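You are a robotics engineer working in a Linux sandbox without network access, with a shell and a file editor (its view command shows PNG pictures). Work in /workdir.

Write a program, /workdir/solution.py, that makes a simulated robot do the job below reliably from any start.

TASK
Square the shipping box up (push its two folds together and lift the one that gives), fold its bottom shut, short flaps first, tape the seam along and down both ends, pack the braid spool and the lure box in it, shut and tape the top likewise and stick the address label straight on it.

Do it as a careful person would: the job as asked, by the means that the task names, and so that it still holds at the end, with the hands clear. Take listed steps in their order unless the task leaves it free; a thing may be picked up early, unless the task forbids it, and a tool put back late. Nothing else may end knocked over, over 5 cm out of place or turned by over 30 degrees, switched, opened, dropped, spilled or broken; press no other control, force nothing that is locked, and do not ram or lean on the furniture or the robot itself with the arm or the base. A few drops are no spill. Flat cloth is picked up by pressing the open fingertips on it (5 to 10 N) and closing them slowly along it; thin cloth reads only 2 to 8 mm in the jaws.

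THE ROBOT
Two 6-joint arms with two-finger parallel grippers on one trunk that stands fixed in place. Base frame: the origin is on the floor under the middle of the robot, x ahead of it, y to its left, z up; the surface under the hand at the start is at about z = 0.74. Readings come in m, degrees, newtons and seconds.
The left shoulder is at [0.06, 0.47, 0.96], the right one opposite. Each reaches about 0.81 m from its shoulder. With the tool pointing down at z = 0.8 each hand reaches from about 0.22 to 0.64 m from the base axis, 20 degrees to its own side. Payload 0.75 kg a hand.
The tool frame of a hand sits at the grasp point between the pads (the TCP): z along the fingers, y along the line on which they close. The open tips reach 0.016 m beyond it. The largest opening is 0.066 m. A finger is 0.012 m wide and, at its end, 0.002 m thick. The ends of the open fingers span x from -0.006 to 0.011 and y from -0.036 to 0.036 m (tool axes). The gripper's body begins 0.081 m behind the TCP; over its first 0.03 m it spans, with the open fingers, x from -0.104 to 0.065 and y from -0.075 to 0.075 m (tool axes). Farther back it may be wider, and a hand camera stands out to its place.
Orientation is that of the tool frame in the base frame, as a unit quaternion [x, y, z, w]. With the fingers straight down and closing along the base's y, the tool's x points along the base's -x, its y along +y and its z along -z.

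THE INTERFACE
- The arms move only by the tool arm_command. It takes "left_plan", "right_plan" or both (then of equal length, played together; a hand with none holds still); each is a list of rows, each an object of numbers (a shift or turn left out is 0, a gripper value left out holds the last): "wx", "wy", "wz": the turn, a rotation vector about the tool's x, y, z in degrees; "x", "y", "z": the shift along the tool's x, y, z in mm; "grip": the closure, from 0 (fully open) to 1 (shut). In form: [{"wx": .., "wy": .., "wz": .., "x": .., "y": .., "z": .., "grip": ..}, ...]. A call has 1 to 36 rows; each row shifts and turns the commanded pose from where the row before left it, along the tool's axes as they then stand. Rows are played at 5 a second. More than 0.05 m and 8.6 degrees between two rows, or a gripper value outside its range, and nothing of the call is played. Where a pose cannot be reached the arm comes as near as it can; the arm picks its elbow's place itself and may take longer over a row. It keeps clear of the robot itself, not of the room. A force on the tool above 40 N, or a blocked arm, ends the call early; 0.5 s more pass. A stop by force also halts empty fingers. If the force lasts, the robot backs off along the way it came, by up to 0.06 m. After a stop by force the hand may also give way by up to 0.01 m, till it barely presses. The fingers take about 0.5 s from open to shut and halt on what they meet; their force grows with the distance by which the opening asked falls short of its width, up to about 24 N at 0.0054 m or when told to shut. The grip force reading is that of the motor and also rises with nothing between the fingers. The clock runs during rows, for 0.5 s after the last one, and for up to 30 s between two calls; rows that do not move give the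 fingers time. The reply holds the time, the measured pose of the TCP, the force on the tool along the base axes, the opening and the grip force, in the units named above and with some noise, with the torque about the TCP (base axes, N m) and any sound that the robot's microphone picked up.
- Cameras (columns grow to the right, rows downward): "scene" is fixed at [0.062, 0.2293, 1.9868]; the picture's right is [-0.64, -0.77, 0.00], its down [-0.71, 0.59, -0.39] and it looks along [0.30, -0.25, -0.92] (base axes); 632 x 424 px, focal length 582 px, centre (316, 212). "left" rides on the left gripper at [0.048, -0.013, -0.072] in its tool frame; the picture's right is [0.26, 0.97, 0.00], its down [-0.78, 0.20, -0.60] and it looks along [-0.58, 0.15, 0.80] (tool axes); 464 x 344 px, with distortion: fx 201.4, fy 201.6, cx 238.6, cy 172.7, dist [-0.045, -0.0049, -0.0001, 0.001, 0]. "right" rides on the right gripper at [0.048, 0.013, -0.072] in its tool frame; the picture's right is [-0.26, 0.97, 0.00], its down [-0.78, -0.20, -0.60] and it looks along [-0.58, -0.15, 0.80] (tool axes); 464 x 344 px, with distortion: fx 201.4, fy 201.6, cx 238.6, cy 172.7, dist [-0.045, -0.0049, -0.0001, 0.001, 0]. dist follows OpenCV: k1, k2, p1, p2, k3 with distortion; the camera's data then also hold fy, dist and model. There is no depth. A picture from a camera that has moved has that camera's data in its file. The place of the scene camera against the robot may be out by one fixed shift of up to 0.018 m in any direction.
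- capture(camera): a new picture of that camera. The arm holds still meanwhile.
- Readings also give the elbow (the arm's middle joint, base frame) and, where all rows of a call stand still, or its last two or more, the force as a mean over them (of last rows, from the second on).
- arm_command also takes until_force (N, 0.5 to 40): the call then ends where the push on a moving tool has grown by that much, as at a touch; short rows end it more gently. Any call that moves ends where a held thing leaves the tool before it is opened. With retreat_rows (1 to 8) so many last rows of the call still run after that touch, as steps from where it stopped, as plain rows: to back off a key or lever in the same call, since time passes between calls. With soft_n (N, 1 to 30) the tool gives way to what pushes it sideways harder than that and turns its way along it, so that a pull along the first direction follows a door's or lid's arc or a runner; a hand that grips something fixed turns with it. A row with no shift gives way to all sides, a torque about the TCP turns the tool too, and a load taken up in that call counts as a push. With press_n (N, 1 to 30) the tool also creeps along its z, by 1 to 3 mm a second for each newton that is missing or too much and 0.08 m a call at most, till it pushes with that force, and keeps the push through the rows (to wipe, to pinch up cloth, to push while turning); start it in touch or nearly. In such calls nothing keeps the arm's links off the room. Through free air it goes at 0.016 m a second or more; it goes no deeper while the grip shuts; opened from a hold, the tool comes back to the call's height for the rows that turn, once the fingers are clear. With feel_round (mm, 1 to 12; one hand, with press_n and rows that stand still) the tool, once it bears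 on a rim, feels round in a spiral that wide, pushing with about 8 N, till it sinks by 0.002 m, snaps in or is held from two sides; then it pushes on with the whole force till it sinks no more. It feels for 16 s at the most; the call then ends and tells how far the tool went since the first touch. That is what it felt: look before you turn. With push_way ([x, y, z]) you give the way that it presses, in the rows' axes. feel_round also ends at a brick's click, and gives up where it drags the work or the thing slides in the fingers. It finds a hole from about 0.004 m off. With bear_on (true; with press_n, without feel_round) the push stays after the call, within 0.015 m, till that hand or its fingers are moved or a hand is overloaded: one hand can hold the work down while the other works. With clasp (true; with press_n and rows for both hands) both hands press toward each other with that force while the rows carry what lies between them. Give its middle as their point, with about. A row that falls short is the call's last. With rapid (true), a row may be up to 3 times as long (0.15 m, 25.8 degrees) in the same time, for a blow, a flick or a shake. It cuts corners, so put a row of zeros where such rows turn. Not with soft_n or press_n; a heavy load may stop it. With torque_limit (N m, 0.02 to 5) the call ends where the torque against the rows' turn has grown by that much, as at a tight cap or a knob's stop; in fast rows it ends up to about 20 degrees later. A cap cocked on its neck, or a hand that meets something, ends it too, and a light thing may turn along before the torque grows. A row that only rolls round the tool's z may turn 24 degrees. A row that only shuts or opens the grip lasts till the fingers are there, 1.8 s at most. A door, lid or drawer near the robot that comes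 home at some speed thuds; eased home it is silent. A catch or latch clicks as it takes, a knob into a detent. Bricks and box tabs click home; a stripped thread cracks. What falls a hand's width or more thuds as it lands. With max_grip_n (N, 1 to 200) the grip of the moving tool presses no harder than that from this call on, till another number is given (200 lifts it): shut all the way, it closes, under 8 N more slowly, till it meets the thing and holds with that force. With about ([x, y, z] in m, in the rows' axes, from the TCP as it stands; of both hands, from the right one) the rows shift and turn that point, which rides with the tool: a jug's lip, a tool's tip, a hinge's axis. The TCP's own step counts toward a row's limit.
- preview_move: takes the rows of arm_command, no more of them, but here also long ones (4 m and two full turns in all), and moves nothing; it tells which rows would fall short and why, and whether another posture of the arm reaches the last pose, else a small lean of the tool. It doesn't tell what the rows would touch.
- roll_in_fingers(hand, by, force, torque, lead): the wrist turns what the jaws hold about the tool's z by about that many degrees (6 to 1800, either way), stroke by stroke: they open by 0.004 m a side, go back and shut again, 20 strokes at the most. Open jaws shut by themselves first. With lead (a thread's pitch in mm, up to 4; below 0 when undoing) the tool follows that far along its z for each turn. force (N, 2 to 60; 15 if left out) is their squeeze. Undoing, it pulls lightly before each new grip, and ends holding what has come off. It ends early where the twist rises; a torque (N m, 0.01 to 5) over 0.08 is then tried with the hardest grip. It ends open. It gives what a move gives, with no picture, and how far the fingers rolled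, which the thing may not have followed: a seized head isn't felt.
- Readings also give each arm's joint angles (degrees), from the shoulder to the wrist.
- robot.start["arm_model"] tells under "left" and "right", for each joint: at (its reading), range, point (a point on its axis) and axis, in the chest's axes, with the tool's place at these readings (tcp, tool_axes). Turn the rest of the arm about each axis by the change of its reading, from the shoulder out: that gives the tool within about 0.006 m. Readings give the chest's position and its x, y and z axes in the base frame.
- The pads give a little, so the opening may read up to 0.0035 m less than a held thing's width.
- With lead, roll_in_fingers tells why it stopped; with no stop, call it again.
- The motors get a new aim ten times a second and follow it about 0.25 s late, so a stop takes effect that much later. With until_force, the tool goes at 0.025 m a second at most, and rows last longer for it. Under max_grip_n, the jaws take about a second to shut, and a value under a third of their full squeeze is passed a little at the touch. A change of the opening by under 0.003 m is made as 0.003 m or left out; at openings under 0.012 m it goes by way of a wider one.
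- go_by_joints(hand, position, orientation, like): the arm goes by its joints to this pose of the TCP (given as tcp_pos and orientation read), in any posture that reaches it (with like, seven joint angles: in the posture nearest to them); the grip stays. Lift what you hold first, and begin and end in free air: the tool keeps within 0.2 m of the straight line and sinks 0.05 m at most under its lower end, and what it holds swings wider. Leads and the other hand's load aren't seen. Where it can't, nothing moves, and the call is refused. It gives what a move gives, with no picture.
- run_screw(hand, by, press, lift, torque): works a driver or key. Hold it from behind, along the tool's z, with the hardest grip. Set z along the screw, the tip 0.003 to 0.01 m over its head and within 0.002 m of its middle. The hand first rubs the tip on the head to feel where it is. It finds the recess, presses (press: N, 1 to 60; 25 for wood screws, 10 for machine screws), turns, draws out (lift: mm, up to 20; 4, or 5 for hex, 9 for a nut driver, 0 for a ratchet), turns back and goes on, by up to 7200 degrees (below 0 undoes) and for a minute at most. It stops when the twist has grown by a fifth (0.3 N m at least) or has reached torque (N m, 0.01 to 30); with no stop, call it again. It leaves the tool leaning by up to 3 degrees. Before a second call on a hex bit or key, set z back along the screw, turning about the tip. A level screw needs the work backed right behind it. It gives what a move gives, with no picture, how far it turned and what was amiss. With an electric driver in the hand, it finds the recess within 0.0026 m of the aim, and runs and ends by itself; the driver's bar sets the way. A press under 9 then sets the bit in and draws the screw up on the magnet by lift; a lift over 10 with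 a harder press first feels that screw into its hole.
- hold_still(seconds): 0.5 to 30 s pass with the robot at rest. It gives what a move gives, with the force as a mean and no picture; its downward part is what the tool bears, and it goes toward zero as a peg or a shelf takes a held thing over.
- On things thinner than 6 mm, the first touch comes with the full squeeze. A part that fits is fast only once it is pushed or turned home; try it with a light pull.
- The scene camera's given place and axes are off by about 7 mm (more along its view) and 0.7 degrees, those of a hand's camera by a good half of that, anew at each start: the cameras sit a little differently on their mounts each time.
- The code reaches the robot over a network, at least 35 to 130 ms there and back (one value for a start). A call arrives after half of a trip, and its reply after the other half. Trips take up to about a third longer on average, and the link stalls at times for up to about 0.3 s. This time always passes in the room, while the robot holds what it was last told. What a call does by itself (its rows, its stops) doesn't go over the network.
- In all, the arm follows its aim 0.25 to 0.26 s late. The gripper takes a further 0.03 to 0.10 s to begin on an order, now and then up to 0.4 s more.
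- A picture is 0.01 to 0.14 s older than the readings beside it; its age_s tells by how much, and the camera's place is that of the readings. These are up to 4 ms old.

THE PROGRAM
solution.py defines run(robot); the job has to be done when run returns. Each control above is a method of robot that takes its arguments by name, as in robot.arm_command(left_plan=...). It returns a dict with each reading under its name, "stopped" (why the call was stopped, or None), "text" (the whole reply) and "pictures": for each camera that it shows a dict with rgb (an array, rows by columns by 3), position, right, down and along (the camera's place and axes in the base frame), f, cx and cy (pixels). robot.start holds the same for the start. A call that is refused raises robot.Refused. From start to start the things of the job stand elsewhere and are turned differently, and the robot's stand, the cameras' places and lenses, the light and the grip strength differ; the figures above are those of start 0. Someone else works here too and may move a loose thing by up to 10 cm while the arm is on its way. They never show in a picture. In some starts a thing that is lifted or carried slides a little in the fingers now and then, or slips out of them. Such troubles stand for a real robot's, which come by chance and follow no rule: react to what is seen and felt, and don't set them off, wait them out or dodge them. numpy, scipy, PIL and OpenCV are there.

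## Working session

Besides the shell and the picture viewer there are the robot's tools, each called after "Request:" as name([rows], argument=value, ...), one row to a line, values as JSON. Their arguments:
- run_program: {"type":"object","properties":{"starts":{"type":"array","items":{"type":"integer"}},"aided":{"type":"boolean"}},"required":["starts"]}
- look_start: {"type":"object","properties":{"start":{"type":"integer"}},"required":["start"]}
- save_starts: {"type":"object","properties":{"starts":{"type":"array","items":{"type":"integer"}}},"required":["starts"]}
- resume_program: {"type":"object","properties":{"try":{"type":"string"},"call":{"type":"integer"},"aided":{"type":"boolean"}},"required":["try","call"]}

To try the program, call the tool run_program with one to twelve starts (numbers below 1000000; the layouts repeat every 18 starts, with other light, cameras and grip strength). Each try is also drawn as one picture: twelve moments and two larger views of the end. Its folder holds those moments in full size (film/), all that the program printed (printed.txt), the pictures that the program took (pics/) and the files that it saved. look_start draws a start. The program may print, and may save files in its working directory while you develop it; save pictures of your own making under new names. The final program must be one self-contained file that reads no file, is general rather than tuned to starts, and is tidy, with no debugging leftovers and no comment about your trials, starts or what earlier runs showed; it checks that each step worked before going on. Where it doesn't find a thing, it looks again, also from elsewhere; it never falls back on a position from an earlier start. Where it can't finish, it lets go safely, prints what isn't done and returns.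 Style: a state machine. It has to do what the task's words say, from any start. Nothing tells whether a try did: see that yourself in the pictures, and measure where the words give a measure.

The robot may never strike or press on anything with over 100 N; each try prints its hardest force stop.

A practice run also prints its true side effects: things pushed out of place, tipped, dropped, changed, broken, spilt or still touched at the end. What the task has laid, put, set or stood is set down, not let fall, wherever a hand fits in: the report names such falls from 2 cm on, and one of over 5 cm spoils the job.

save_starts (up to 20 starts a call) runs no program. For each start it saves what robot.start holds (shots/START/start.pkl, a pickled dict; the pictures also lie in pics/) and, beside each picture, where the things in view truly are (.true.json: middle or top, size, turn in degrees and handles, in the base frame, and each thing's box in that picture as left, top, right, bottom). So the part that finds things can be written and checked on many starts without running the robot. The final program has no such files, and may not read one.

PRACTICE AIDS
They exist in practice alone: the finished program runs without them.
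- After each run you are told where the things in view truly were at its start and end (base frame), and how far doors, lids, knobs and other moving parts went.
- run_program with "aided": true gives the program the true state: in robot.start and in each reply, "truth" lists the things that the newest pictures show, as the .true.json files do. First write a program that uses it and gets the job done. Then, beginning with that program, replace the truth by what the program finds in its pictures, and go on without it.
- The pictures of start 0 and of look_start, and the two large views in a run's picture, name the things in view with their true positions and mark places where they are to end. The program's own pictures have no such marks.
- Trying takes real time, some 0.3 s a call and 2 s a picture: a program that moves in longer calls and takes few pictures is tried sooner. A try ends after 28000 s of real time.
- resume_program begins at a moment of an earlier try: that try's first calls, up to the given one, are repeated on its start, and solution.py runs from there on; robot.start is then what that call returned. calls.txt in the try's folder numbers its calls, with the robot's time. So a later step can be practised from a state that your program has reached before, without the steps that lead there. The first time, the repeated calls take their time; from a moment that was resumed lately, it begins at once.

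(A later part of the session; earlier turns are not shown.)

```bash
cd /workdir; wc -l src/*.py dev/*.py; cat dev/wrap.py; cat dev/mk.py
```

```text
   408 src/a_core.py
   379 src/b_see.py
   117 src/c_poses.py
   315 src/d_job.py
     9 dev/b.py
    25 dev/cal1.py
    39 dev/cal2.py
    49 dev/chk.py
    20 dev/e1.py
    15 dev/e2.py
    17 dev/e3.py
    15 dev/e4.py
    18 dev/e5.py
    17 dev/f1.py
    26 dev/f2.py
    16 dev/f3.py
    22 dev/f4.py
    15 dev/f5.py
    24 dev/fitlag.py
    24 dev/gun2.py
     4 dev/label.py
    11 dev/layouts.py
   238 dev/lib.py
    56 dev/lib0.py
   162 dev/lib1.py
    13 dev/mk.py
    16 dev/mont.py
     6 dev/pack.py
    47 dev/pick.py
    16 dev/rect.py
    90 dev/see.py
    36 dev/src.py
    11 dev/t.py
    12 dev/t2.py
     7 dev/turn.py
    99 dev/util.py
    13 dev/v.py
    88 dev/wrap.py
    14 dev/x.py
  2509 total

# ======== development wrapper
import pickle,time
np.set_printoptions(suppress=True,linewidth=200)
LOG=open('log.txt','w')
def log(*a): print(*a,file=LOG,flush=True)
class D: n=0; truth=[]; job=None; hist={}; pics=[]; cpu=0
def mm(v): return ' '.join(str(int(round(x*1000))) for x in v)
def thing(name): return next((t for t in D.truth or [] if t['name']==name),None)
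def true_box():
    T=D.truth or []
    W={t['name'].split()[2]:t for t in T if t['name'].startswith('shipping box') and t['name'].endswith('wall') and 'axis' in t}
    F={t['name'].split()[2]+t['name'].split()[3][0]:t for t in T if t['name'].startswith('shipping box') and t['name'].endswith('flap')}
    if not W or not F: return None
    k,w=next(iter(W.items())); x=-unit(w['axis']); al=w['now'] if k!='back' else 180-w['now']; fl=np.full(8,np.nan); out=[]
    for name,t in F.items():
        ax=unit(t['axis']); ax=unit(ax-x*(ax@x)); side=name[:-1]; s=1 if name[-1]=='b' else -1; tdir=ax*s
        fl[(0 if s>0 else 4)+('front','left','back','right').index(side)]=t['now']
        y={'front':tdir,'back':-tdir,'left':rot(x,-(180-al))@tdir,'right':rot(x,al)@tdir}[side]
        B=np.column_stack([x,y,np.cross(x,y)]); d=V(0,-cosd(al),sind(al))*0.17; n=V(0,sind(al),cosd(al))*0.002
        m={'front':V(0,0,-.002),'back':d+V(0,0,0.002),'left':V(0,.12,0)+d/2+n,'right':V(0,-.12,0)+d/2-n}[side]
        out.append((V(*t['pivot'])-B@(m-d/2+V(-s*(0.051 if side in('front','back') else 0.047),0,0)),B))
    u,_,vt=np.linalg.svd(sum(o[1] for o in out))
    return Box(np.mean([o[0] for o in out],0),u@vt,al,fl)
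def fl(b): return ' '.join('?' if np.isnan(v) else f'{v:.0f}' for v in b.flaps)
def boxline(b): return f"{mm(b.middle)} yaw {heading(b.axes[:,1]):.0f} up {b.axes[2,0]:.2f} c{b.corner:.0f} [{fl(b)}]"
_call=Body.call; D.was=''
def call(self,name,**kw):
    r=_call(self,name,**kw); D.n+=1
    if 'truth' in r: D.truth=r['truth']
    if name=='capture': log(f"#{D.n} cap {kw['camera']}"); return r
    hands=[h for h in HANDS if h+'_plan' in kw or kw.get('hand')==h]
    o=f"#{D.n} t{r['t']:.0f}"
    for h in hands: o+=f" |{h[0]} {mm(self.pose(h)[0])} e {mm(self.lag(h))} F {' '.join(f'{v:.0f}' for v in r[h+'_ft_force'])} w{self.opening(h)*1000:.1f}"
    b=true_box(); now=boxline(b) if b else ''
    if now!=D.was: o+=' || '+now
    D.was=now; log(o)
    extra=[l for l in r['text'].split('\n') if not l.startswith(('t:','left_','right_','chest','left joints','right joints','stops so far','stopped in'))]
    if extra or r['stopped']: log('    !!',str(r['stopped'])[:150],str(extra)[:260])
    return r
Body.call=call
_take=Eyes.take
def take(self,*cams):
    ps=_take(self,*cams)
    for p in ps: pickle.dump((p.camera,np.clip(p.rgb,0,255).astype('u1'),p.f,p.centre,p.pose,getattr(p,'tool',None),p.screens,D.truth),open(f'p{D.n-len(ps)+1+ps.index(p):04d}.pkl','wb'))
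    return ps
Eyes.take=take
_fit=Shape.fit
def fit(self,pictures,values,spread,*a,**k):
    r=_fit(self,pictures,values,spread,*a,**k); log(f"      fit {self.colour} share {r[1]:.2f}"); return r
Shape.fit=fit
_see=Job.see_box
def see(self,*a,**k):
    b=_see(self,*a,**k); t=true_box()
    log('      seen',boxline(b),*(('ERR',mm(b.middle-t.middle),turn_of(b.axes@t.axes.T).round(1),f'c{b.corner-t.corner:.0f}') if t else ())); return b
Job.see_box=see
_step=Job.step
def step(self,state):
    robot=self.body.robot; last=self.body.last; self.body.robot=None; self.body.last=None; seen=self.__dict__.pop('seen',None)
    D.hist[D.n]=(state,pickle.dumps(Job.__dict__ and flatten(self))); self.body.robot=robot; self.body.last=last; pickle.dump(D.hist,open('hist.pkl','wb'))
    log(f"== {state} end {self.end} at call {D.n} cpu {time.process_time():.0f}")
    if state==STOP[0] and self.end==STOP[1]: return None
    r=_step(self,state)
    if state=='survey':
        for k,e in self.eyes.errors.items(): log('   ',k,(e*np.where(np.abs(Eyes.ARM_SPREAD[-len(e):])<0.1,1000,1)).round(1))
    return r
Job.step=step
def flatten(o):
    if isinstance(o,(Job,Body,Eyes,Arm,Box)): return ('@',type(o).__name__,{k:flatten(v) for k,v in o.__dict__.items() if not(isinstance(o,Eyes) and k=='body')})
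    if isinstance(o,dict): return {k:flatten(v) for k,v in o.items()}
    return o
def restore(o,into=None):
    if isinstance(o,tuple) and len(o)==3 and isinstance(o[0],str) and o[0]=='@':
        x=into if into is not None else object.__new__(globals()[o[1]])
        for k,v in o[2].items():
            if k not in('robot','last'): setattr(x,k,restore(v,getattr(x,k,None) if k in('body','eyes') else None))
        return x
    if isinstance(o,dict): return {k:restore(v) for k,v in o.items()}
    return o
def run(robot):
    D.truth=robot.start.get('truth')
    if RESUME:
        D.n=RESUME[0]
        if 'left_tcp_pos' not in robot.start: robot.start=robot.hold_still(seconds=0.5); D.n+=1
    job=D.job=Job(robot)
    if RESUME:
        restore(pickle.loads(RESUME[1]),job); job.visits[job.state,job.end]-=1; job.state=RESUME[2] or job.state
    job.run()
import sys,glob,pickle
# mk.py [final] [stop=state[:end]] [from=try:start:state[:end[:nth]]] [as=state]
src=''.join(open(f).read() for f in sorted(glob.glob('/workdir/src/[a-z]_*.py')))
A=dict((a.split('=')+[''])[:2] for a in sys.argv[1:])
if 'final' not in A:
    st=(A.get('stop','')+':0').split(':'); res=None
    if 'from' in A:
        t,s,state,*more=A['from'].split(':'); d=glob.glob(f'/workdir/runs/{int(t):03d}_start{s}')[0]; H=pickle.load(open(d+'/hist.pkl','rb'))
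        ns=[n for n,(k,p) in H.items() if k==state and pickle.loads(p)[2]['end']==int((more+[0])[0])]; n=ns[int(more[1]) if len(more)>1 else 0]
        res=(n,H[n][1],A.get('as')); print(d.split('/')[-1],n)
    src+=open('/workdir/dev/wrap.py').read()+f'\nSTOP={(st[0],int(st[1]))!r}\nRESUME={res!r}\n'
    if 'x' in A: src+=open('/workdir/dev/'+A['x']).read()
compile(src,'s','exec'); open('/workdir/solution.py','w').write(src)
```

```bash
cd /workdir; cat src/a_core.py
```

```text
"""Squares a flat shipping box, tapes its bottom, packs it, tapes its top and labels it.

The program first calibrates both arms and all cameras on the flat box. From then on it works in
one true frame, finds things by fitting their outlines in the pictures, and runs a state machine
in which every state checks its result before it names the next one.
"""
import itertools
import math

import cv2
import numpy as np
from scipy.spatial.transform import Rotation

# ---------------------------------------------------------------------------------- geometry

X, Y, Z = np.eye(3)
TABLE = 0.74
HANDS = ('left', 'right')


class Trouble(Exception):
    """A step cannot be carried out."""


def V(*values):
    return np.array(values, float)


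def unit(v):
    return np.asarray(v, float) / np.linalg.norm(v)


def sind(degrees):
    return math.sin(math.radians(degrees))


def cosd(degrees):
    return math.cos(math.radians(degrees))


def heading(v):
    return math.degrees(math.atan2(v[1], v[0]))


def wrap(degrees, period=360):
    return (degrees + period / 2) % period - period / 2


def turn(vector):
    """The rotation matrix of a rotation vector in degrees."""
    return cv2.Rodrigues(np.radians(np.asarray(vector, float)))[0]


def rot(axis, degrees):
    return turn(unit(axis) * degrees)


def turn_of(R):
    return np.degrees(Rotation.from_matrix(R).as_rotvec())


def frame_y(z, y):
    """Axes with the given z, and y as near to the given one as that allows."""
    z = unit(z)
    y = unit(y - z * (y @ z))
    return np.column_stack([np.cross(y, z), y, z])


def frame_x(z, x):
    """Axes with the given z, and x as near to the given one as that allows."""
    z = unit(z)
    x = unit(x - z * (x @ z))
    return np.column_stack([x, np.cross(z, x), z])


DOWN = frame_y(-Z, Y)
TIP = V(0, 0, 0.016)


def lean(toward, degrees, R=DOWN):
    """The tool axes R with the wrist leaning toward a level direction."""
    return rot(np.cross(Z, toward), degrees) @ R


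def at(point, R, offset=TIP):
    """The tool pose that puts the fingertips (or another point of the tool) on a point."""
    return point - R @ offset, R


def shifted(pose, by):
    return pose[0] + by, pose[1]


def backed(pose, by):
    return shifted(pose, -by * pose[1][:, 2])


def blend(a, b, part):
    return a[0] + (b[0] - a[0]) * part, a[1] @ turn(turn_of(a[1].T @ b[1]) * part)


def steps_between(a, b, shift, angle):
    return max(1, math.ceil(np.linalg.norm(b[0] - a[0]) / shift),
               math.ceil(np.linalg.norm(turn_of(a[1].T @ b[1])) / angle))


def line(a, b, n):
    return [blend(a, b, k / n) for k in range(1, n + 1)]


def chain(start, poses, shift=0.03, angle=6.0):
    path = []
    for pose in poses:
        path += line(start, pose, steps_between(start, pose, shift, angle))
        start = pose
    return path


# -------------------------------------------------------------------------------- kinematics

SHOULDER = {'left': V(0.06, 0.47, 0.96), 'right': V(0.06, -0.47, 0.96)}
READING_SIGN = {'left': V(-1, 1, 1, -1, 1, -1), 'right': np.ones(6)}
UPPER_ARM, FOREARM, HAND, ELBOW_KINK, REACH = 0.3059, 0.300, 0.1998, 11.31, 0.598
LOW, HIGH = V(-175, -104, 2, -175, -105, -175), V(175, 70, 178, 175, 126, 175)


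def fk(hand, q):
    """The TCP, the tool's axes, the elbow and the wrist at the joint angles q."""
    waist = turn(Z * q[0])
    elbow = SHOULDER[hand] + waist @ turn(Y * (q[1] + ELBOW_KINK)) @ Z * UPPER_ARM
    fore = waist @ turn(Y * (q[1] + q[2]))
    wrist = elbow + fore @ Z * FOREARM
    R = fore @ turn(Z * q[3]) @ turn(Y * q[4]) @ turn(Z * q[5])
    return wrist + R @ Z * HAND, R, elbow, wrist


def stretch(hand, pose):
    return np.linalg.norm(pose[0] - HAND * pose[1][:, 2] - SHOULDER[hand])


def ik(hand, pose, near=None):
    """The joint angles that come nearest to a pose; of the two wrists, the one like `near`."""
    w = pose[0] - HAND * pose[1][:, 2] - SHOULDER[hand]
    d = np.clip(np.linalg.norm(w), 0.06, UPPER_ARM + FOREARM - 0.001)
    bend = 180 - math.degrees(math.acos((UPPER_ARM ** 2 + FOREARM ** 2 - d * d) / (2 * UPPER_ARM * FOREARM)))
    raised = math.degrees(math.atan2(math.hypot(w[0], w[1]), w[2])
                          - math.acos((UPPER_ARM ** 2 + d * d - FOREARM ** 2) / (2 * UPPER_ARM * d)))
    M = (turn(Z * heading(w)) @ turn(Y * (raised + bend))).T @ pose[1]
    roll, pitch = heading(M[:, 2]), math.degrees(math.acos(np.clip(M[2, 2], -1, 1)))
    twist = heading((-M[2, 0], M[2, 1]))
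    arm = [heading(w), raised - ELBOW_KINK, bend + ELBOW_KINK]
    both = V(*arm, roll, pitch, twist), V(*arm, wrap(roll + 180), -pitch, wrap(twist + 180))
    return both[0] if near is None else min(both, key=lambda q: np.abs(q - near).sum())


def margin(hand, pose):
    """Roughly how many degrees are left to the nearest limit of the arm at this pose."""
    q = ik(hand, pose)
    return min(np.min(q - LOW), np.min(HIGH - q), (REACH - stretch(hand, pose)) * 300)


def jacobian(hand, q):
    p, R, elbow, wrist = fk(hand, q)
    waist = turn(Z * q[0])
    fore = waist @ turn(Y * (q[1] + q[2]))
    axes = np.array([Z, waist @ Y, waist @ Y, fore @ Z, fore @ turn(Z * q[3]) @ Y, R @ Z])
    points = np.array([SHOULDER[hand], SHOULDER[hand], elbow, wrist, wrist, wrist])
    return np.vstack([np.cross(axes, p - points).T, axes.T])


def slab(x0, x1, y0, y1, z0, z1):
    """A block as its middle, axes and half sizes."""
    return V(x0 + x1, y0 + y1, z0 + z1) / 2, np.eye(3), V(x1 - x0, y1 - y0, z1 - z0) / 2


def rod(a, b, radius):
    along = unit(b - a)
    return (a + b) / 2, frame_y(along, X if abs(along[0]) < 0.9 else Y), V(radius, radius, np.linalg.norm(b - a) / 2)


def blocks(slabs, p=np.zeros(3), R=np.eye(3)):
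    """Blocks given in the frame (p, R), as three arrays in the outer frame."""
    middles, axes, halves = (np.array(column) for column in zip(*slabs))
    return p + middles @ R.T, R @ axes, halves


def joined(*groups):
    return tuple(np.concatenate(column) for column in zip(*groups))


def finger_slabs(opening):
    slabs = [slab(-0.03, 0.03, -0.08, 0.08, -0.11, -0.078)]
    for side, (z0, z1, thick, wide) in itertools.product((1, -1), (
            (-0.01, 0.019, 0.009, 0.012), (-0.035, -0.01, 0.018, 0.02), (-0.08, -0.035, 0.04, 0.027))):
        slabs.append(slab(-wide, wide, *sorted((side * (opening / 2 - 0.003), side * (opening / 2 + thick))), z0, z1))
    return slabs


BODY_SLABS = [slab(0.03, 0.075, -0.035, 0.035, -0.11, -0.065), slab(-0.115, -0.03, -0.035, 0.035, -0.155, -0.1),
              slab(-0.045, 0.045, -0.045, 0.045, -0.23, -0.11)]
HAND_POINTS = np.array([(0, 0.036, 0.016), (0, -0.036, 0.016), (0, 0.075, -0.09), (0, -0.075, -0.09),
                        (0.07, 0, -0.07), (0.07, 0, -0.105), (-0.11, 0, -0.105), (-0.11, 0, -0.15), (0, 0, -0.2)])


def hand_points(pose):
    return pose[0] + HAND_POINTS @ pose[1].T


# ------------------------------------------------------------------------------------ motion

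STIFFNESS = V(43, 265, 227, 78, 37, 10.4)       # N m per radian of each joint
FRICTION_LAG = V(0.3, 0.55, 0.5, 0.3, 0.15, 0.3)  # degrees by which each joint trails its aim
MOST_LOAD = V(7, 0.5, 0.5, 7, 3, 0)
WRENCH_STEP = V(1, 1, 2, 0.25, 0.25, 0.25)


class Arm:
    """Turns the true poses that are wanted of one arm into the poses to command.

    The command leads the wanted pose by the arm's calibration, its sag, its friction, and the
    give of its soft joints under the force that the hand is to exert.
    """

    def __init__(self, hand):
        self.hand = hand
        self.zero, self.base = np.zeros(6), np.zeros(3)
        self.way, self.bias, self.load, self.load_goal, self.wrench, self.wrench_goal = np.zeros((6, 6))
        self.q = self.want = self.command = None

    def true_pose(self, q):
        p, R = fk(self.hand, q)[:2]
        return p + self.base, R

    def joints(self, pose, near=None):
        return ik(self.hand, shifted(pose, -self.base), near)

    def sag(self, q):
        p, _, elbow, wrist = fk(self.hand, q)
        out = turn(Z * q[0]) @ X
        upper, fore, tool = (elbow - SHOULDER[self.hand]) @ out, (wrist - elbow) @ out, (p - wrist) @ out
        return V(0, 0.4 - 3.2 * upper - 3.0 * fore - 1.3 * tool, -0.55, 0, -0.17 - 2.3 * tool, 0)

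    def aim(self, pose):
        q = self.joints(pose, self.q)
        self.way = np.clip(self.way + (q - self.q) / 0.3, -1, 1)
        self.load = self.load + np.clip(self.load_goal - self.load, -0.7, 0.7)
        self.wrench = self.wrench + np.clip(self.wrench_goal - self.wrench, -WRENCH_STEP, WRENCH_STEP)
        give = np.degrees(jacobian(self.hand, q).T @ self.wrench / STIFFNESS)
        motor = q - self.zero + give + self.sag(q) + FRICTION_LAG * self.way + self.bias + self.load
        motor = np.clip(motor, np.maximum(LOW + 1.5, V(-180, -180, ELBOW_KINK + 9, -180, -180, -180)), HIGH - 1.5)
        self.q, self.want, self.command = q, pose, fk(self.hand, motor)[:2]
        return self.command


class Blocked(Trouble):
    """A move was cut short."""


class Body:
    """The two arms, moved along paths of true poses."""

    def __init__(self, robot):
        self.robot, self.last, self.heard = robot, robot.start, []
        self.arms = {hand: Arm(hand) for hand in HANDS}
        for hand, arm in self.arms.items():
            arm.q, arm.want = self.joints(hand), self.pose(hand)
            arm.command = arm.want

    def call(self, name, **arguments):
        reply = getattr(self.robot, name)(**arguments)
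        if 'left_tcp_pos' in reply:
            self.last = reply
        self.heard += [row for row in reply['text'].split('\n') if 'heard' in row]
        return reply

    def read_pose(self, hand):
        return np.array(self.last[hand + '_tcp_pos']), Rotation.from_quat(self.last[hand + '_orientation']).as_matrix()

    def read_joints(self, hand):
        rough = np.delete(self.last[hand + '_joint angles'], 2) * READING_SIGN[hand]
        q = ik(hand, self.read_pose(hand), rough)
        return q if abs(q[4]) > 5 else rough

    def joints(self, hand):
        return self.read_joints(hand) + self.arms[hand].zero

    def pose(self, hand):
        return self.arms[hand].true_pose(self.joints(hand))

    def want(self, hand):
        return self.arms[hand].want

    def lag(self, hand):
        """Where the hand is, from where it is wanted."""
        return self.pose(hand)[0] - self.want(hand)[0]

    def opening(self, hand):
        return self.last[hand + '_gripper_width']

    def outline(self, seen_by):
        """Blocks round all of the robot that can hide things from a camera."""
        groups = []
        for hand in HANDS:
            _, _, elbow, wrist = fk(hand, self.joints(hand))
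            own = hand == seen_by
            groups.append(blocks(finger_slabs(self.opening(hand)) + BODY_SLABS * (not own), *self.pose(hand)))
            groups.append(blocks([rod(SHOULDER[hand], elbow, 0.045), rod(elbow, wrist, 0.04)]))
        return joined(*groups)

    def reset(self, hand, pose=None):
        """Goes through free air to a pose by the joints, which also renews the commanded pose."""
        arm = self.arms[hand]
        pose = pose or self.pose(hand)
        arm.bias, arm.load, arm.load_goal, arm.wrench, arm.wrench_goal = np.zeros((5, 6))
        arm.q = arm.joints(pose)
        p, R = arm.aim(pose)
        self.call('go_by_joints', hand=hand, position=p.tolist(), orientation=Rotation.from_matrix(R).as_quat().tolist(),
                  like=np.insert(arm.q * READING_SIGN[hand], 2, 0).tolist())

    def play(self, grip=None, max_grip_n=None, **paths):
        """Plays a path for one or both hands; `grip` gives a hand one closure, or one for each pose."""
        n = max(map(len, paths.values()))
        rows = {hand: [] for hand in paths}
        for i in range(n):
            legs = {hand: (self.want(hand), path[min(i, len(path) - 1)]) for hand, path in paths.items()}
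            parts = max(steps_between(*leg, 0.034, 6.2) for leg in legs.values())
            for part in range(1, parts + 1):
                aims = {hand: (self.arms[hand].command, self.arms[hand].aim(blend(*leg, part / parts)))
                        for hand, leg in legs.items()}
                count = max(steps_between(*pair, 0.048, 8.4) for pair in aims.values())
                for hand, pair in aims.items():
                    poses = [pair[0]] + line(*pair, count)
                    for (p0, R0), (p1, R1) in zip(poses, poses[1:]):
                        values = np.r_[R0.T @ (p1 - p0) * 1000, turn_of(R0.T @ R1)].tolist()
                        row = dict(zip(('x', 'y', 'z', 'wx', 'wy', 'wz'), values))
                        if grip and hand in grip:
                            row['grip'] = float(np.broadcast_to(grip[hand], n)[i])
                        rows[hand].append(row)
        extra = {'max_grip_n': max_grip_n} if max_grip_n else {}
        for first in range(0, max(map(len, rows.values())), 36):
            reply = self.call('arm_command', **{hand + '_plan': plan[first:first + 36] for hand, plan in rows.items()}, **extra)
            if reply['stopped'] or 'out of reach' in reply['text']:
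                for hand in paths:
                    arm = self.arms[hand]
                    arm.q, arm.want, arm.command = self.joints(hand), self.pose(hand), self.read_pose(hand)
                raise Blocked(reply['stopped'] or 'a pose was out of reach')

    def move(self, step=0.03, rows=1, grip=None, max_grip_n=None, **goals):
        """Takes one or both hands straight to their goals."""
        for hand in grip or {}:
            goals.setdefault(hand, self.want(hand))
        n = max(rows, *(steps_between(self.want(hand), goal, step, 6.0) for hand, goal in goals.items()))
        self.play(grip, max_grip_n, **{hand: line(self.want(hand), goal, n) for hand, goal in goals.items()})

    def shift(self, step=0.03, **shifts):
        self.move(step, **{hand: shifted(self.want(hand), by) for hand, by in shifts.items()})

    def grip(self, force=None, **closures):
        self.move(rows=6 if force else 4, grip=closures, max_grip_n=force)

    def joint_path(self, hand, goal, floor):
        """A path that is straight in the joints, raised where the hand would sink below the floor."""
        arm = self.arms[hand]
        q0, q1 = arm.q, arm.joints(goal)
        n = math.ceil(np.linalg.norm(q1 - q0) / 6) + 1
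        path = [arm.true_pose(q0 + (q1 - q0) * k / n) for k in range(n + 1)]
        lowest = np.array([hand_points(pose)[:, 2].min() for pose in path])
        floors = np.minimum(floor, np.linspace(lowest[0], lowest[-1], n + 1))
        return [shifted(pose, Z * lift) for pose, lift in zip(path, np.maximum(floors - lowest, 0))][1:]

    def swing(self, floor=1.0, grip=None, **goals):
        """Takes one or both hands through free air to their goals, whatever turn that needs."""
        self.play(grip, **{hand: self.joint_path(hand, goal, floor) for hand, goal in goals.items()})

    def settle(self, *hands, within=0.0015):
        """Takes out what is left between the wanted and the measured poses, in free air."""
        for _ in range(2):
            off = [hand for hand in hands if np.linalg.norm(self.lag(hand)) > within]
            for hand in off:
                arm = self.arms[hand]
                error = np.clip(arm.q - self.joints(hand), -1.0, 1.0)
                error *= np.abs(error) > 0.08
                arm.way = np.where(error != 0, np.sign(error), arm.way)
                arm.bias = np.clip(arm.bias + 0.5 * error, -1.0, 1.0)
            if off:
                self.play(**{hand: [self.want(hand)] * 2 for hand in off})

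    def track(self, every=3, **paths):
        """Plays paths against a side load, which it learns on the way from the joints' give."""
        for first in range(0, max(map(len, paths.values())), every):
            self.play(**{hand: path[first:first + every] or path[-1:] for hand, path in paths.items()})
            for hand in paths:
                arm = self.arms[hand]
                arm.load_goal = np.clip(arm.load + 0.9 * (arm.q - self.joints(hand)), -MOST_LOAD, MOST_LOAD)

    def exert(self, hand, *forces):
        """From the next move on the hand exerts these forces, each given with its offset from the TCP."""
        self.arms[hand].wrench_goal = sum((np.r_[f, np.cross(offset, f)] for f, offset in forces), np.zeros(6))

    def press(self, hand, force):
        self.exert(hand, (force, np.zeros(3)))

    def relax(self, *hands):
        for hand in hands:
            self.arms[hand].load_goal, self.arms[hand].wrench_goal = np.zeros((2, 6))

    def wait(self, seconds):
        self.call('hold_still', seconds=seconds)
```

```bash
cd /workdir; cat src/b_see.py
```

```text
# ------------------------------------------------------------------------------------ vision

class Picture:
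    """An undistorted, white-balanced picture with its camera's pose and maps of its colours."""

    def __init__(self, camera, data, tint=None):
        self.camera, self.f, self.centre = camera, float(data['f']), V(data['cx'], data['cy'])
        rgb = np.asarray(data['rgb'])
        if data.get('dist') is not None:
            def lens(fy):
                return np.array([[self.f, 0, data['cx']], [0, fy, data['cy']], [0, 0, 1]])
            rgb = cv2.undistort(rgb, lens(data.get('fy', self.f)), np.array(data['dist'], float), None, lens(self.f))
        self.size = V(rgb.shape[1], rgb.shape[0])
        u, _, vt = np.linalg.svd(np.column_stack([data['right'], data['down'], data['along']]))
        self.pose = np.array(data['position'], float), u @ vt
        smooth = cv2.GaussianBlur(rgb.astype('f4'), (0, 0), 0.7)
        self.tint = self.grey_tint(smooth) if tint is None else tint
        self.rgb = smooth * self.tint
        self.screens, self.maps = None, {}

    @staticmethod
    def grey_tint(rgb):
        pixels = rgb[::2, ::2].reshape(-1, 3)
        pixels = pixels[(pixels.min(1) > 50) & (pixels.max(1) < 245)]
        casts, cast = np.log(pixels[:, [0, 2]] / pixels[:, [1]]), np.zeros(2)
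        for radius in (0.22, 0.12, 0.06):
            near = np.linalg.norm(casts - cast, axis=1) < radius
            if near.any():
                cast = np.median(casts[near], 0)
        return np.exp(-V(cast[0], 0, cast[1])).astype('f4')

    def colour(self, name):
        """How much each pixel is of a colour, from 0 to 1."""
        if name not in self.maps:
            r, g, b = cv2.split(self.rgb)
            warm, red = (r - b) / (r + b + 14), (r - g) / (r + g + 14)
            self.maps[name] = np.clip({
                'card': lambda: warm / 0.2 * (r > g),
                'orange': lambda: np.minimum((red - 0.08) / 0.1, (g - b) / (r - b + 10) * 8 - 0.5),
                'red': lambda: np.minimum(red / 0.25, 2 - (g - b) / (np.abs(r - b) + 10) * 7),
                'white': lambda: np.minimum(b, r) / 200,
            }[name](), 0, 1).astype('f4')
        return self.maps[name]

    def sample(self, image, pixels):
        flat = np.nan_to_num(pixels).reshape(-1, 2).astype('f4')
        flat = np.pad(flat, ((0, -len(flat) % 1024), (0, 0))).reshape(-1, 1024, 2)
        if not len(flat):
            return np.zeros(pixels.shape[:-1] + image.shape[2:])
        values = cv2.remap(image, flat, None, cv2.INTER_LINEAR, borderMode=cv2.BORDER_REPLICATE)
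        return values.reshape(-1, *image.shape[2:])[:pixels.size // 2].reshape(pixels.shape[:-1] + image.shape[2:])

    def depth(self, points):
        return (points - self.pose[0]) @ self.pose[1][:, 2]

    def project(self, points):
        local = (points - self.pose[0]) @ self.pose[1]
        return self.centre + self.f * local[..., :2] / np.maximum(local[..., 2:], 1e-3)

    def inside(self, pixels):
        return ((pixels > 4) & (pixels < self.size - 5)).all(-1)

    def hits(self, pixels, solids):
        """The depth of the nearest block behind each pixel, inf where there is none."""
        middles, axes, halves = solids
        rays = np.column_stack([(pixels - self.centre) / self.f, np.ones(len(pixels))]) @ self.pose[1].T
        start = np.einsum('bi,bij->bj', self.pose[0] - middles, axes)[:, None]
        way = rays @ axes
        way = np.where(np.abs(way) < 1e-9, 1e-9, way)
        t0, t1 = (-halves[:, None] - start) / way, (halves[:, None] - start) / way
        near, far = np.minimum(t0, t1).max(2), np.maximum(t0, t1).min(2)
        return np.where((near <= far) & (far > 0), near, np.inf).min(0)

    def shows(self, points):
        """Which points lie in the picture and are not hidden by the robot."""
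        pixels, depth = self.project(points), self.depth(points)
        return self.inside(pixels) & (depth > 0.03) & (self.hits(pixels, self.screens) > depth - 0.002)

    def hidden(self):
        """A map of the pixels that the robot covers."""
        if 'hidden' not in self.maps:
            columns, rows = np.meshgrid(np.arange(3, self.size[0], 6), np.arange(3, self.size[1], 6))
            covered = np.isfinite(self.hits(np.column_stack([columns.ravel(), rows.ravel()]), self.screens))
            self.maps['hidden'] = cv2.resize(covered.reshape(rows.shape).astype('f4'), self.rgb.shape[1::-1])
        return self.maps['hidden']

    def edges(self, colour, pixels, normals, reach):
        """Where the colour ends along each normal, and whether it ends there clearly."""
        offsets = np.arange(-reach - 3, reach + 3.1, 0.5)
        values = self.sample(self.colour(colour), pixels[:, None] + offsets[:, None] * normals[:, None])
        total = np.cumsum(np.pad(values, ((0, 0), (1, 0))), 1)
        drop = (2 * total[:, 6:-6] - total[:, :-12] - total[:, 12:]) / 6
        offsets = offsets[5:-6] + 0.25
        rows = np.arange(len(pixels))
        best = np.clip(np.argmax(drop - 0.25 * (offsets / reach) ** 2, 1), 1, len(offsets) - 2)
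        before, peak, after = (drop[rows, best + k] for k in (-1, 0, 1))
        fine = np.clip(0.5 * (before - after) / np.minimum(before - 2 * peak + after, -1e-6), -1, 1)
        return pixels + (offsets[best] + 0.5 * fine)[:, None] * normals, peak > 0.3


class Shape:
    """A thing of one colour. `build` makes its blocks from a vector of values; of the blocks
    named in `discs` only the ellipse in their x-y plane counts."""

    def __init__(self, colour, build, discs=(), pitch=0.012):
        self.colour, self.build, self.discs, self.pitch = colour, build, discs, pitch

    def edge_points(self, solids):
        """Points on all edges: the block of each, its place in that block and the edge's direction."""
        ids, places, ways = [], [], []
        for i, half in enumerate(solids[2]):
            if i in self.discs:
                angles = np.linspace(0, 2 * math.pi, 32, endpoint=False)
                ring = np.column_stack([np.cos(angles), np.sin(angles), 0 * angles])
                found = [(ring * half, np.cross(Z, ring))]
            else:
                found = []
                for axis, s1, s2 in itertools.product(np.flatnonzero(half > 0.005), (-1, 1), (-1, 1)):
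                    t = np.linspace(-1, 1, int(2 * half[axis] / self.pitch) + 3)[1:-1]
                    place = np.roll(np.column_stack([t, 0 * t + s1, 0 * t + s2]), axis, 1)
                    found.append((place * half, np.tile(np.eye(3)[axis], (len(t), 1))))
            for place, way in found:
                ids += [i] * len(place)
                places.append(place)
                ways.append(way)
        return np.array(ids), np.vstack(places), np.vstack(ways)

    @staticmethod
    def points(solids, ids, places):
        return solids[0][ids] + np.einsum('nij,nj->ni', solids[1][ids], places)

    def outline(self, picture, values, whole=False):
        """The points of the outline that a picture shows (or all), with their pixels and outward normals."""
        solids = self.build(values)
        ids, places, ways = self.edge_points(solids)
        points = self.points(solids, ids, places)
        keep = picture.depth(points) > 0.05 if whole else picture.shows(points)
        ids, places, ways = ids[keep], places[keep], ways[keep]
        pixels = picture.project(self.points(solids, ids, places))
        along = picture.project(self.points(solids, ids, places + 1e-4 * ways)) - pixels
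        normals = along[:, ::-1] * V(1, -1) / (np.linalg.norm(along, axis=1, keepdims=True) + 1e-12)
        round_ = np.isin(ids, self.discs)
        inward = picture.project(self.points(solids, ids, places * 0.9)) - pixels
        flat = tuple(np.delete(column, self.discs, 0) for column in solids)

        def free(distance):
            if not len(flat[0]):
                return np.ones(len(ids), bool)
            return np.isinf(picture.hits(pixels + distance * normals, flat))
        ahead, behind = free(0.05), free(-0.05)
        normals[np.where(round_, (inward * normals).sum(1) > 0, behind)] *= -1
        keep = free(2) & free(5) & (round_ | ((ahead != behind) & ~free(-2) & ~free(-4)))
        return ids[keep], places[keep], pixels[keep], normals[keep]

    def fit(self, pictures, values, spread, reaches=(12, 6, 3, 3), adjust=None, extra=None):
        """Fits the values to the pictures, each held near its guess by its spread (0 fixes it).

        `adjust` sets the pictures' poses from the values, and `extra` adds residuals in pixels.
        Gives the values, the share of the outline that lies on an edge, and the values' spreads.
        """
        guess, spread = np.array(values, float), np.array(spread, float)
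        free, z = np.flatnonzero(spread), np.zeros(np.count_nonzero(spread))

        def unpack(z):
            x = guess.copy()
            x[free] += z * spread[free]
            if adjust:
                adjust(x)
            return x

        def residuals(z):
            x = unpack(z)
            solids = self.build(x)
            parts = [((picture.project(self.points(solids, ids, places)) - found) * normals).sum(1)
                     for picture, ids, places, found, normals in matches]
            return np.concatenate(parts + ([extra(x)] if extra else []))

        for reach in reaches:
            x, matches, total = unpack(z), [], 0
            for picture in pictures:
                ids, places, pixels, normals = self.outline(picture, x)
                found, clear = picture.edges(self.colour, pixels, normals, reach)
                matches.append((picture, ids[clear], places[clear], found[clear], normals[clear]))
                total += len(ids)
            r = residuals(z)
            J = np.column_stack([(residuals(z + 1e-3 * e) - r) / 1e-3 for e in np.eye(len(z))])
            z0 = z
            for _ in range(5):
                now = r + J @ (z - z0)
                weights = 1 / (1 + (now / (reach / 4)) ** 2) / (0.6 + reach / 8) ** 2
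                information = J.T @ (J * weights[:, None]) + np.eye(len(z))
                z = z - np.linalg.solve(information, J.T @ (weights * now) + z)
        share = np.count_nonzero(np.abs(residuals(z)) < 1.5) / max(total, 20)
        left = np.zeros(len(guess))
        left[free] = spread[free] * np.sqrt(np.diag(np.linalg.inv(information)))
        return unpack(z), share, left

    def evidence(self, pictures, values):
        """How well the colour ends at the outline, summed along it."""
        total = 0
        for picture in pictures:
            _, _, pixels, normals = self.outline(picture, values)
            inner, outer = (picture.sample(picture.colour(self.colour), pixels + k * normals) for k in (-4, 4))
            total += (inner - outer - 0.35).sum()
        return total

    def search(self, pictures, values, shift, yaw, step=0.008, band=0.006):
        """Tries the thing at places and turns round a guess (values 0, 1 and 3), and gives the best
        one with the contrast across its outline."""
        values = np.array(values, float)
        grid = np.arange(-shift, shift + 1e-6, step)
        moves = np.array([(dx, dy, 0) for dx in grid for dy in grid])
        best = -1, values
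        for turned in np.arange(-yaw, yaw + 1e-6, 5):
            x = values.copy()
            x[3] += turned
            score, count = np.zeros(len(moves)), np.zeros(len(moves))
            for picture in pictures:
                ids, places, _, normals = self.outline(picture, x, whole=True)
                some = slice(None, None, len(ids) // 60 + 1)
                points = self.points(self.build(x), ids[some], places[some]) + moves[:, None]
                pixels = picture.project(points)
                across = normals[some] * (band * picture.f / np.maximum(picture.depth(points), 0.05))[..., None]
                seen = picture.inside(pixels) & (picture.sample(picture.hidden(), pixels) < 0.5)
                colour = picture.colour(self.colour)
                score += ((picture.sample(colour, pixels - across) - picture.sample(colour, pixels + across)) * seen).sum(1)
                count += seen.sum(1)
            score /= np.maximum(count, 0.7 * count.max() + 10)
            if score.max() > best[0]:
                x[:2] += moves[score.argmax(), :2]
                best = score.max(), x
        return best[1], best[0]


FLAT = np.eye(3)
STANDING = np.column_stack([-Z, X, -Y])
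FRONT, FAR, BACK, NEAR = range(4)


class Box:
    """The shipping box: the middle of its walls, its axes, its corner angle and its flaps' angles.

    The first four flaps are those of the end that is worked on. Its x runs from that end to the
    other, its y along the front wall, its z toward the back wall.
    """

    def __init__(self, middle, axes, corner=90.0, flaps=np.zeros(8)):
        self.middle, self.axes, self.corner, self.flaps = np.array(middle, float), axes, corner, np.array(flaps, float)

    def values(self):
        return np.r_[self.middle, 0, 0, 0, self.corner, self.flaps]

    def changed(self, x):
        return Box(x[:3], turn((x[4], x[5], 0)) @ rot(Z, x[3]) @ self.axes, x[6], x[7:15])

    def moved(self, middle, axes=None, corner=None):
        return Box(middle, self.axes if axes is None else axes, corner or self.corner, self.flaps)

    def toward(self, other, part):
        middle, axes = blend((self.middle, self.axes), (other.middle, other.axes), part)
        return self.moved(middle, axes, self.corner + (other.corner - self.corner) * part)

    def way_to(self, other, shift=0.012, angle=3.0):
        n = max(steps_between((self.middle, self.axes), (other.middle, other.axes), shift, angle),
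                math.ceil(abs(other.corner - self.corner) / angle))
        return [self.toward(other, k / n) for k in range(1, n + 1)]

    def near(self, other, shift, angle):
        return steps_between((self.middle, self.axes), (other.middle, other.axes), shift, angle) == 1

    def shape(self):
        return Shape('card', lambda x: self.changed(x).panels())

    def side(self):
        """From the front wall to the back wall, in the box's axes."""
        return 0.17 * V(0, -cosd(self.corner), sind(self.corner))

    def panels(self):
        a, d = V(0, -0.12, 0) - self.side() / 2, V(0, 0.12, 0) - self.side() / 2
        ring, slabs = [a, d, -a, -d, a], []
        for wall in range(4):
            length = (0.24, 0.17)[wall % 2]
            along = (ring[wall + 1] - ring[wall]) / length
            inward = V(0, -along[2], along[1])
            middle = (ring[wall] + ring[wall + 1]) / 2 - 0.002 * inward
            slabs.append((middle, np.array([X, along, inward]).T, (0.0505, length / 2, 0.002)))
            for end, up in ((0, -X), (4, X)):
                c, s = cosd(self.flaps[end + wall]), sind(self.flaps[end + wall])
                out = c * up + s * inward
                slabs.append((middle + (0.051, 0.047)[wall % 2] * up + 0.0425 * out,
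                              np.array([out, along, c * inward - s * up]).T, (0.0425, length / 2 - 0.003, 0.002)))
        return blocks(slabs, self.middle, self.axes)

    def yaw(self):
        return heading(self.axes[:, 1])

    def rim(self):
        """Of the standing box: the middle of its upper rim, and axes along the seam, to the front and up."""
        return self.middle + 0.051 * Z, rot(Z, self.yaw())

    def on_front(self, x, y, z=0.0):
        """A point from the middle of the front wall's inner face."""
        return self.middle + self.axes @ (V(x, y, z) - self.side() / 2)

    def on_back(self, x, y, z=0.0):
        """A point from the middle of the back wall's inner face."""
        return self.middle + self.axes @ (V(x, y, z) + self.side() / 2)


class Eyes:
    """Takes pictures and gives them their true poses."""

    ARM_SPREAD = V(1, 0.5, 0.5, 3, 3, 3, 0.004, 0.004, 0.003, 0.005, 0.005, 0.005, 0.3, 0.3, 0.3)
    SCENE_SPREAD = V(0.012, 0.012, 0.015, 0.7, 0.7, 0.7)
    FINGERTIPS = np.array([(0.0065, -0.033, 0.016), (0.0065, 0.033, 0.016)])

    def __init__(self, body):
        self.body, self.tints = body, {}
        self.errors = {'scene': np.zeros(6), 'left': np.zeros(15), 'right': np.zeros(15)}

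    def take(self, *cameras):
        pictures = []
        for camera in cameras:
            picture = Picture(camera, self.body.call('capture', camera=camera)['pictures'][camera], self.tints.get(camera))
            self.tints[camera], picture.given = picture.tint, picture.pose
            if camera in HANDS:
                p, R = self.body.read_pose(camera)
                picture.q, picture.given = self.body.read_joints(camera), (R.T @ (picture.pose[0] - p), R.T @ picture.pose[1])
            picture.screens = self.body.outline(camera)
            self.place(picture, self.errors[camera])
            pictures.append(picture)
        return pictures

    @staticmethod
    def place(picture, error):
        """Sets a picture's pose by its camera's errors; for a hand's camera those of the joints and the base come first."""
        p, R = picture.given[0] + error[-6:-3], turn(error[-3:]) @ picture.given[1]
        if picture.camera in HANDS:
            tcp, tool = fk(picture.camera, picture.q + error[:6])[:2]
            picture.tool = tcp + error[6:9], tool
            p, R = picture.tool[0] + tool @ p, tool @ R
        picture.pose = p, R

    def fingertips(self, pictures):
        """The pixels of the two open fingertips, which stay dark in all pictures of a hand's camera."""
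        first = pictures[0]
        light = np.percentile([picture.rgb.max(2) for picture in pictures], 80, axis=0)
        pixels = []
        for side, (u, v) in zip((1, -1), first.project(first.tool[0] + self.FINGERTIPS @ first.tool[1].T).astype(int)):
            window = cv2.resize(light[v - 30:v + 30, u - 30:u + 30], None, fx=4, fy=4)
            rows, columns = np.nonzero(window < 0.5 * (np.percentile(window, 5) + np.percentile(window, 80)))
            tip = np.argmax(side * columns - 1.2 * rows)
            pixels.append((u - 30.4 + columns[tip] / 4, v - 30.4 + rows[tip] / 4))
        return np.array(pixels)

    def calibrate(self, pictures, box):
        """Fits the errors of both arms and all cameras, and the flat box, to pictures of that box."""
        parts = {'scene': slice(15, 21), 'left': slice(21, 36), 'right': slice(36, 51)}
        own = {hand: [picture for picture in pictures if picture.camera == hand] for hand in HANDS}
        tips = {hand: self.fingertips(own[hand]) for hand in HANDS}

        def adjust(x):
            for picture in pictures:
                self.place(picture, x[parts[picture.camera]])

        def tip_residuals(_):
            views = [own[hand][0] for hand in HANDS]
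            return np.tile([view.project(view.tool[0] + self.FINGERTIPS @ view.tool[1].T) - tips[view.camera]
                            for view in views], 6).ravel()

        spread = np.r_[0.02, 0.02, 0, 3, np.zeros(11), self.SCENE_SPREAD, self.ARM_SPREAD, self.ARM_SPREAD]
        x, share, _ = box.shape().fit(pictures, np.r_[box.values(), np.zeros(36)], spread, (32, 24, 16, 8, 4, 3, 3),
                                      adjust, tip_residuals)
        self.errors = {camera: x[part] for camera, part in parts.items()}
        for hand, arm in self.body.arms.items():
            arm.zero, arm.base = self.errors[hand][:6], self.errors[hand][6:9]
        return box.changed(x), share
```

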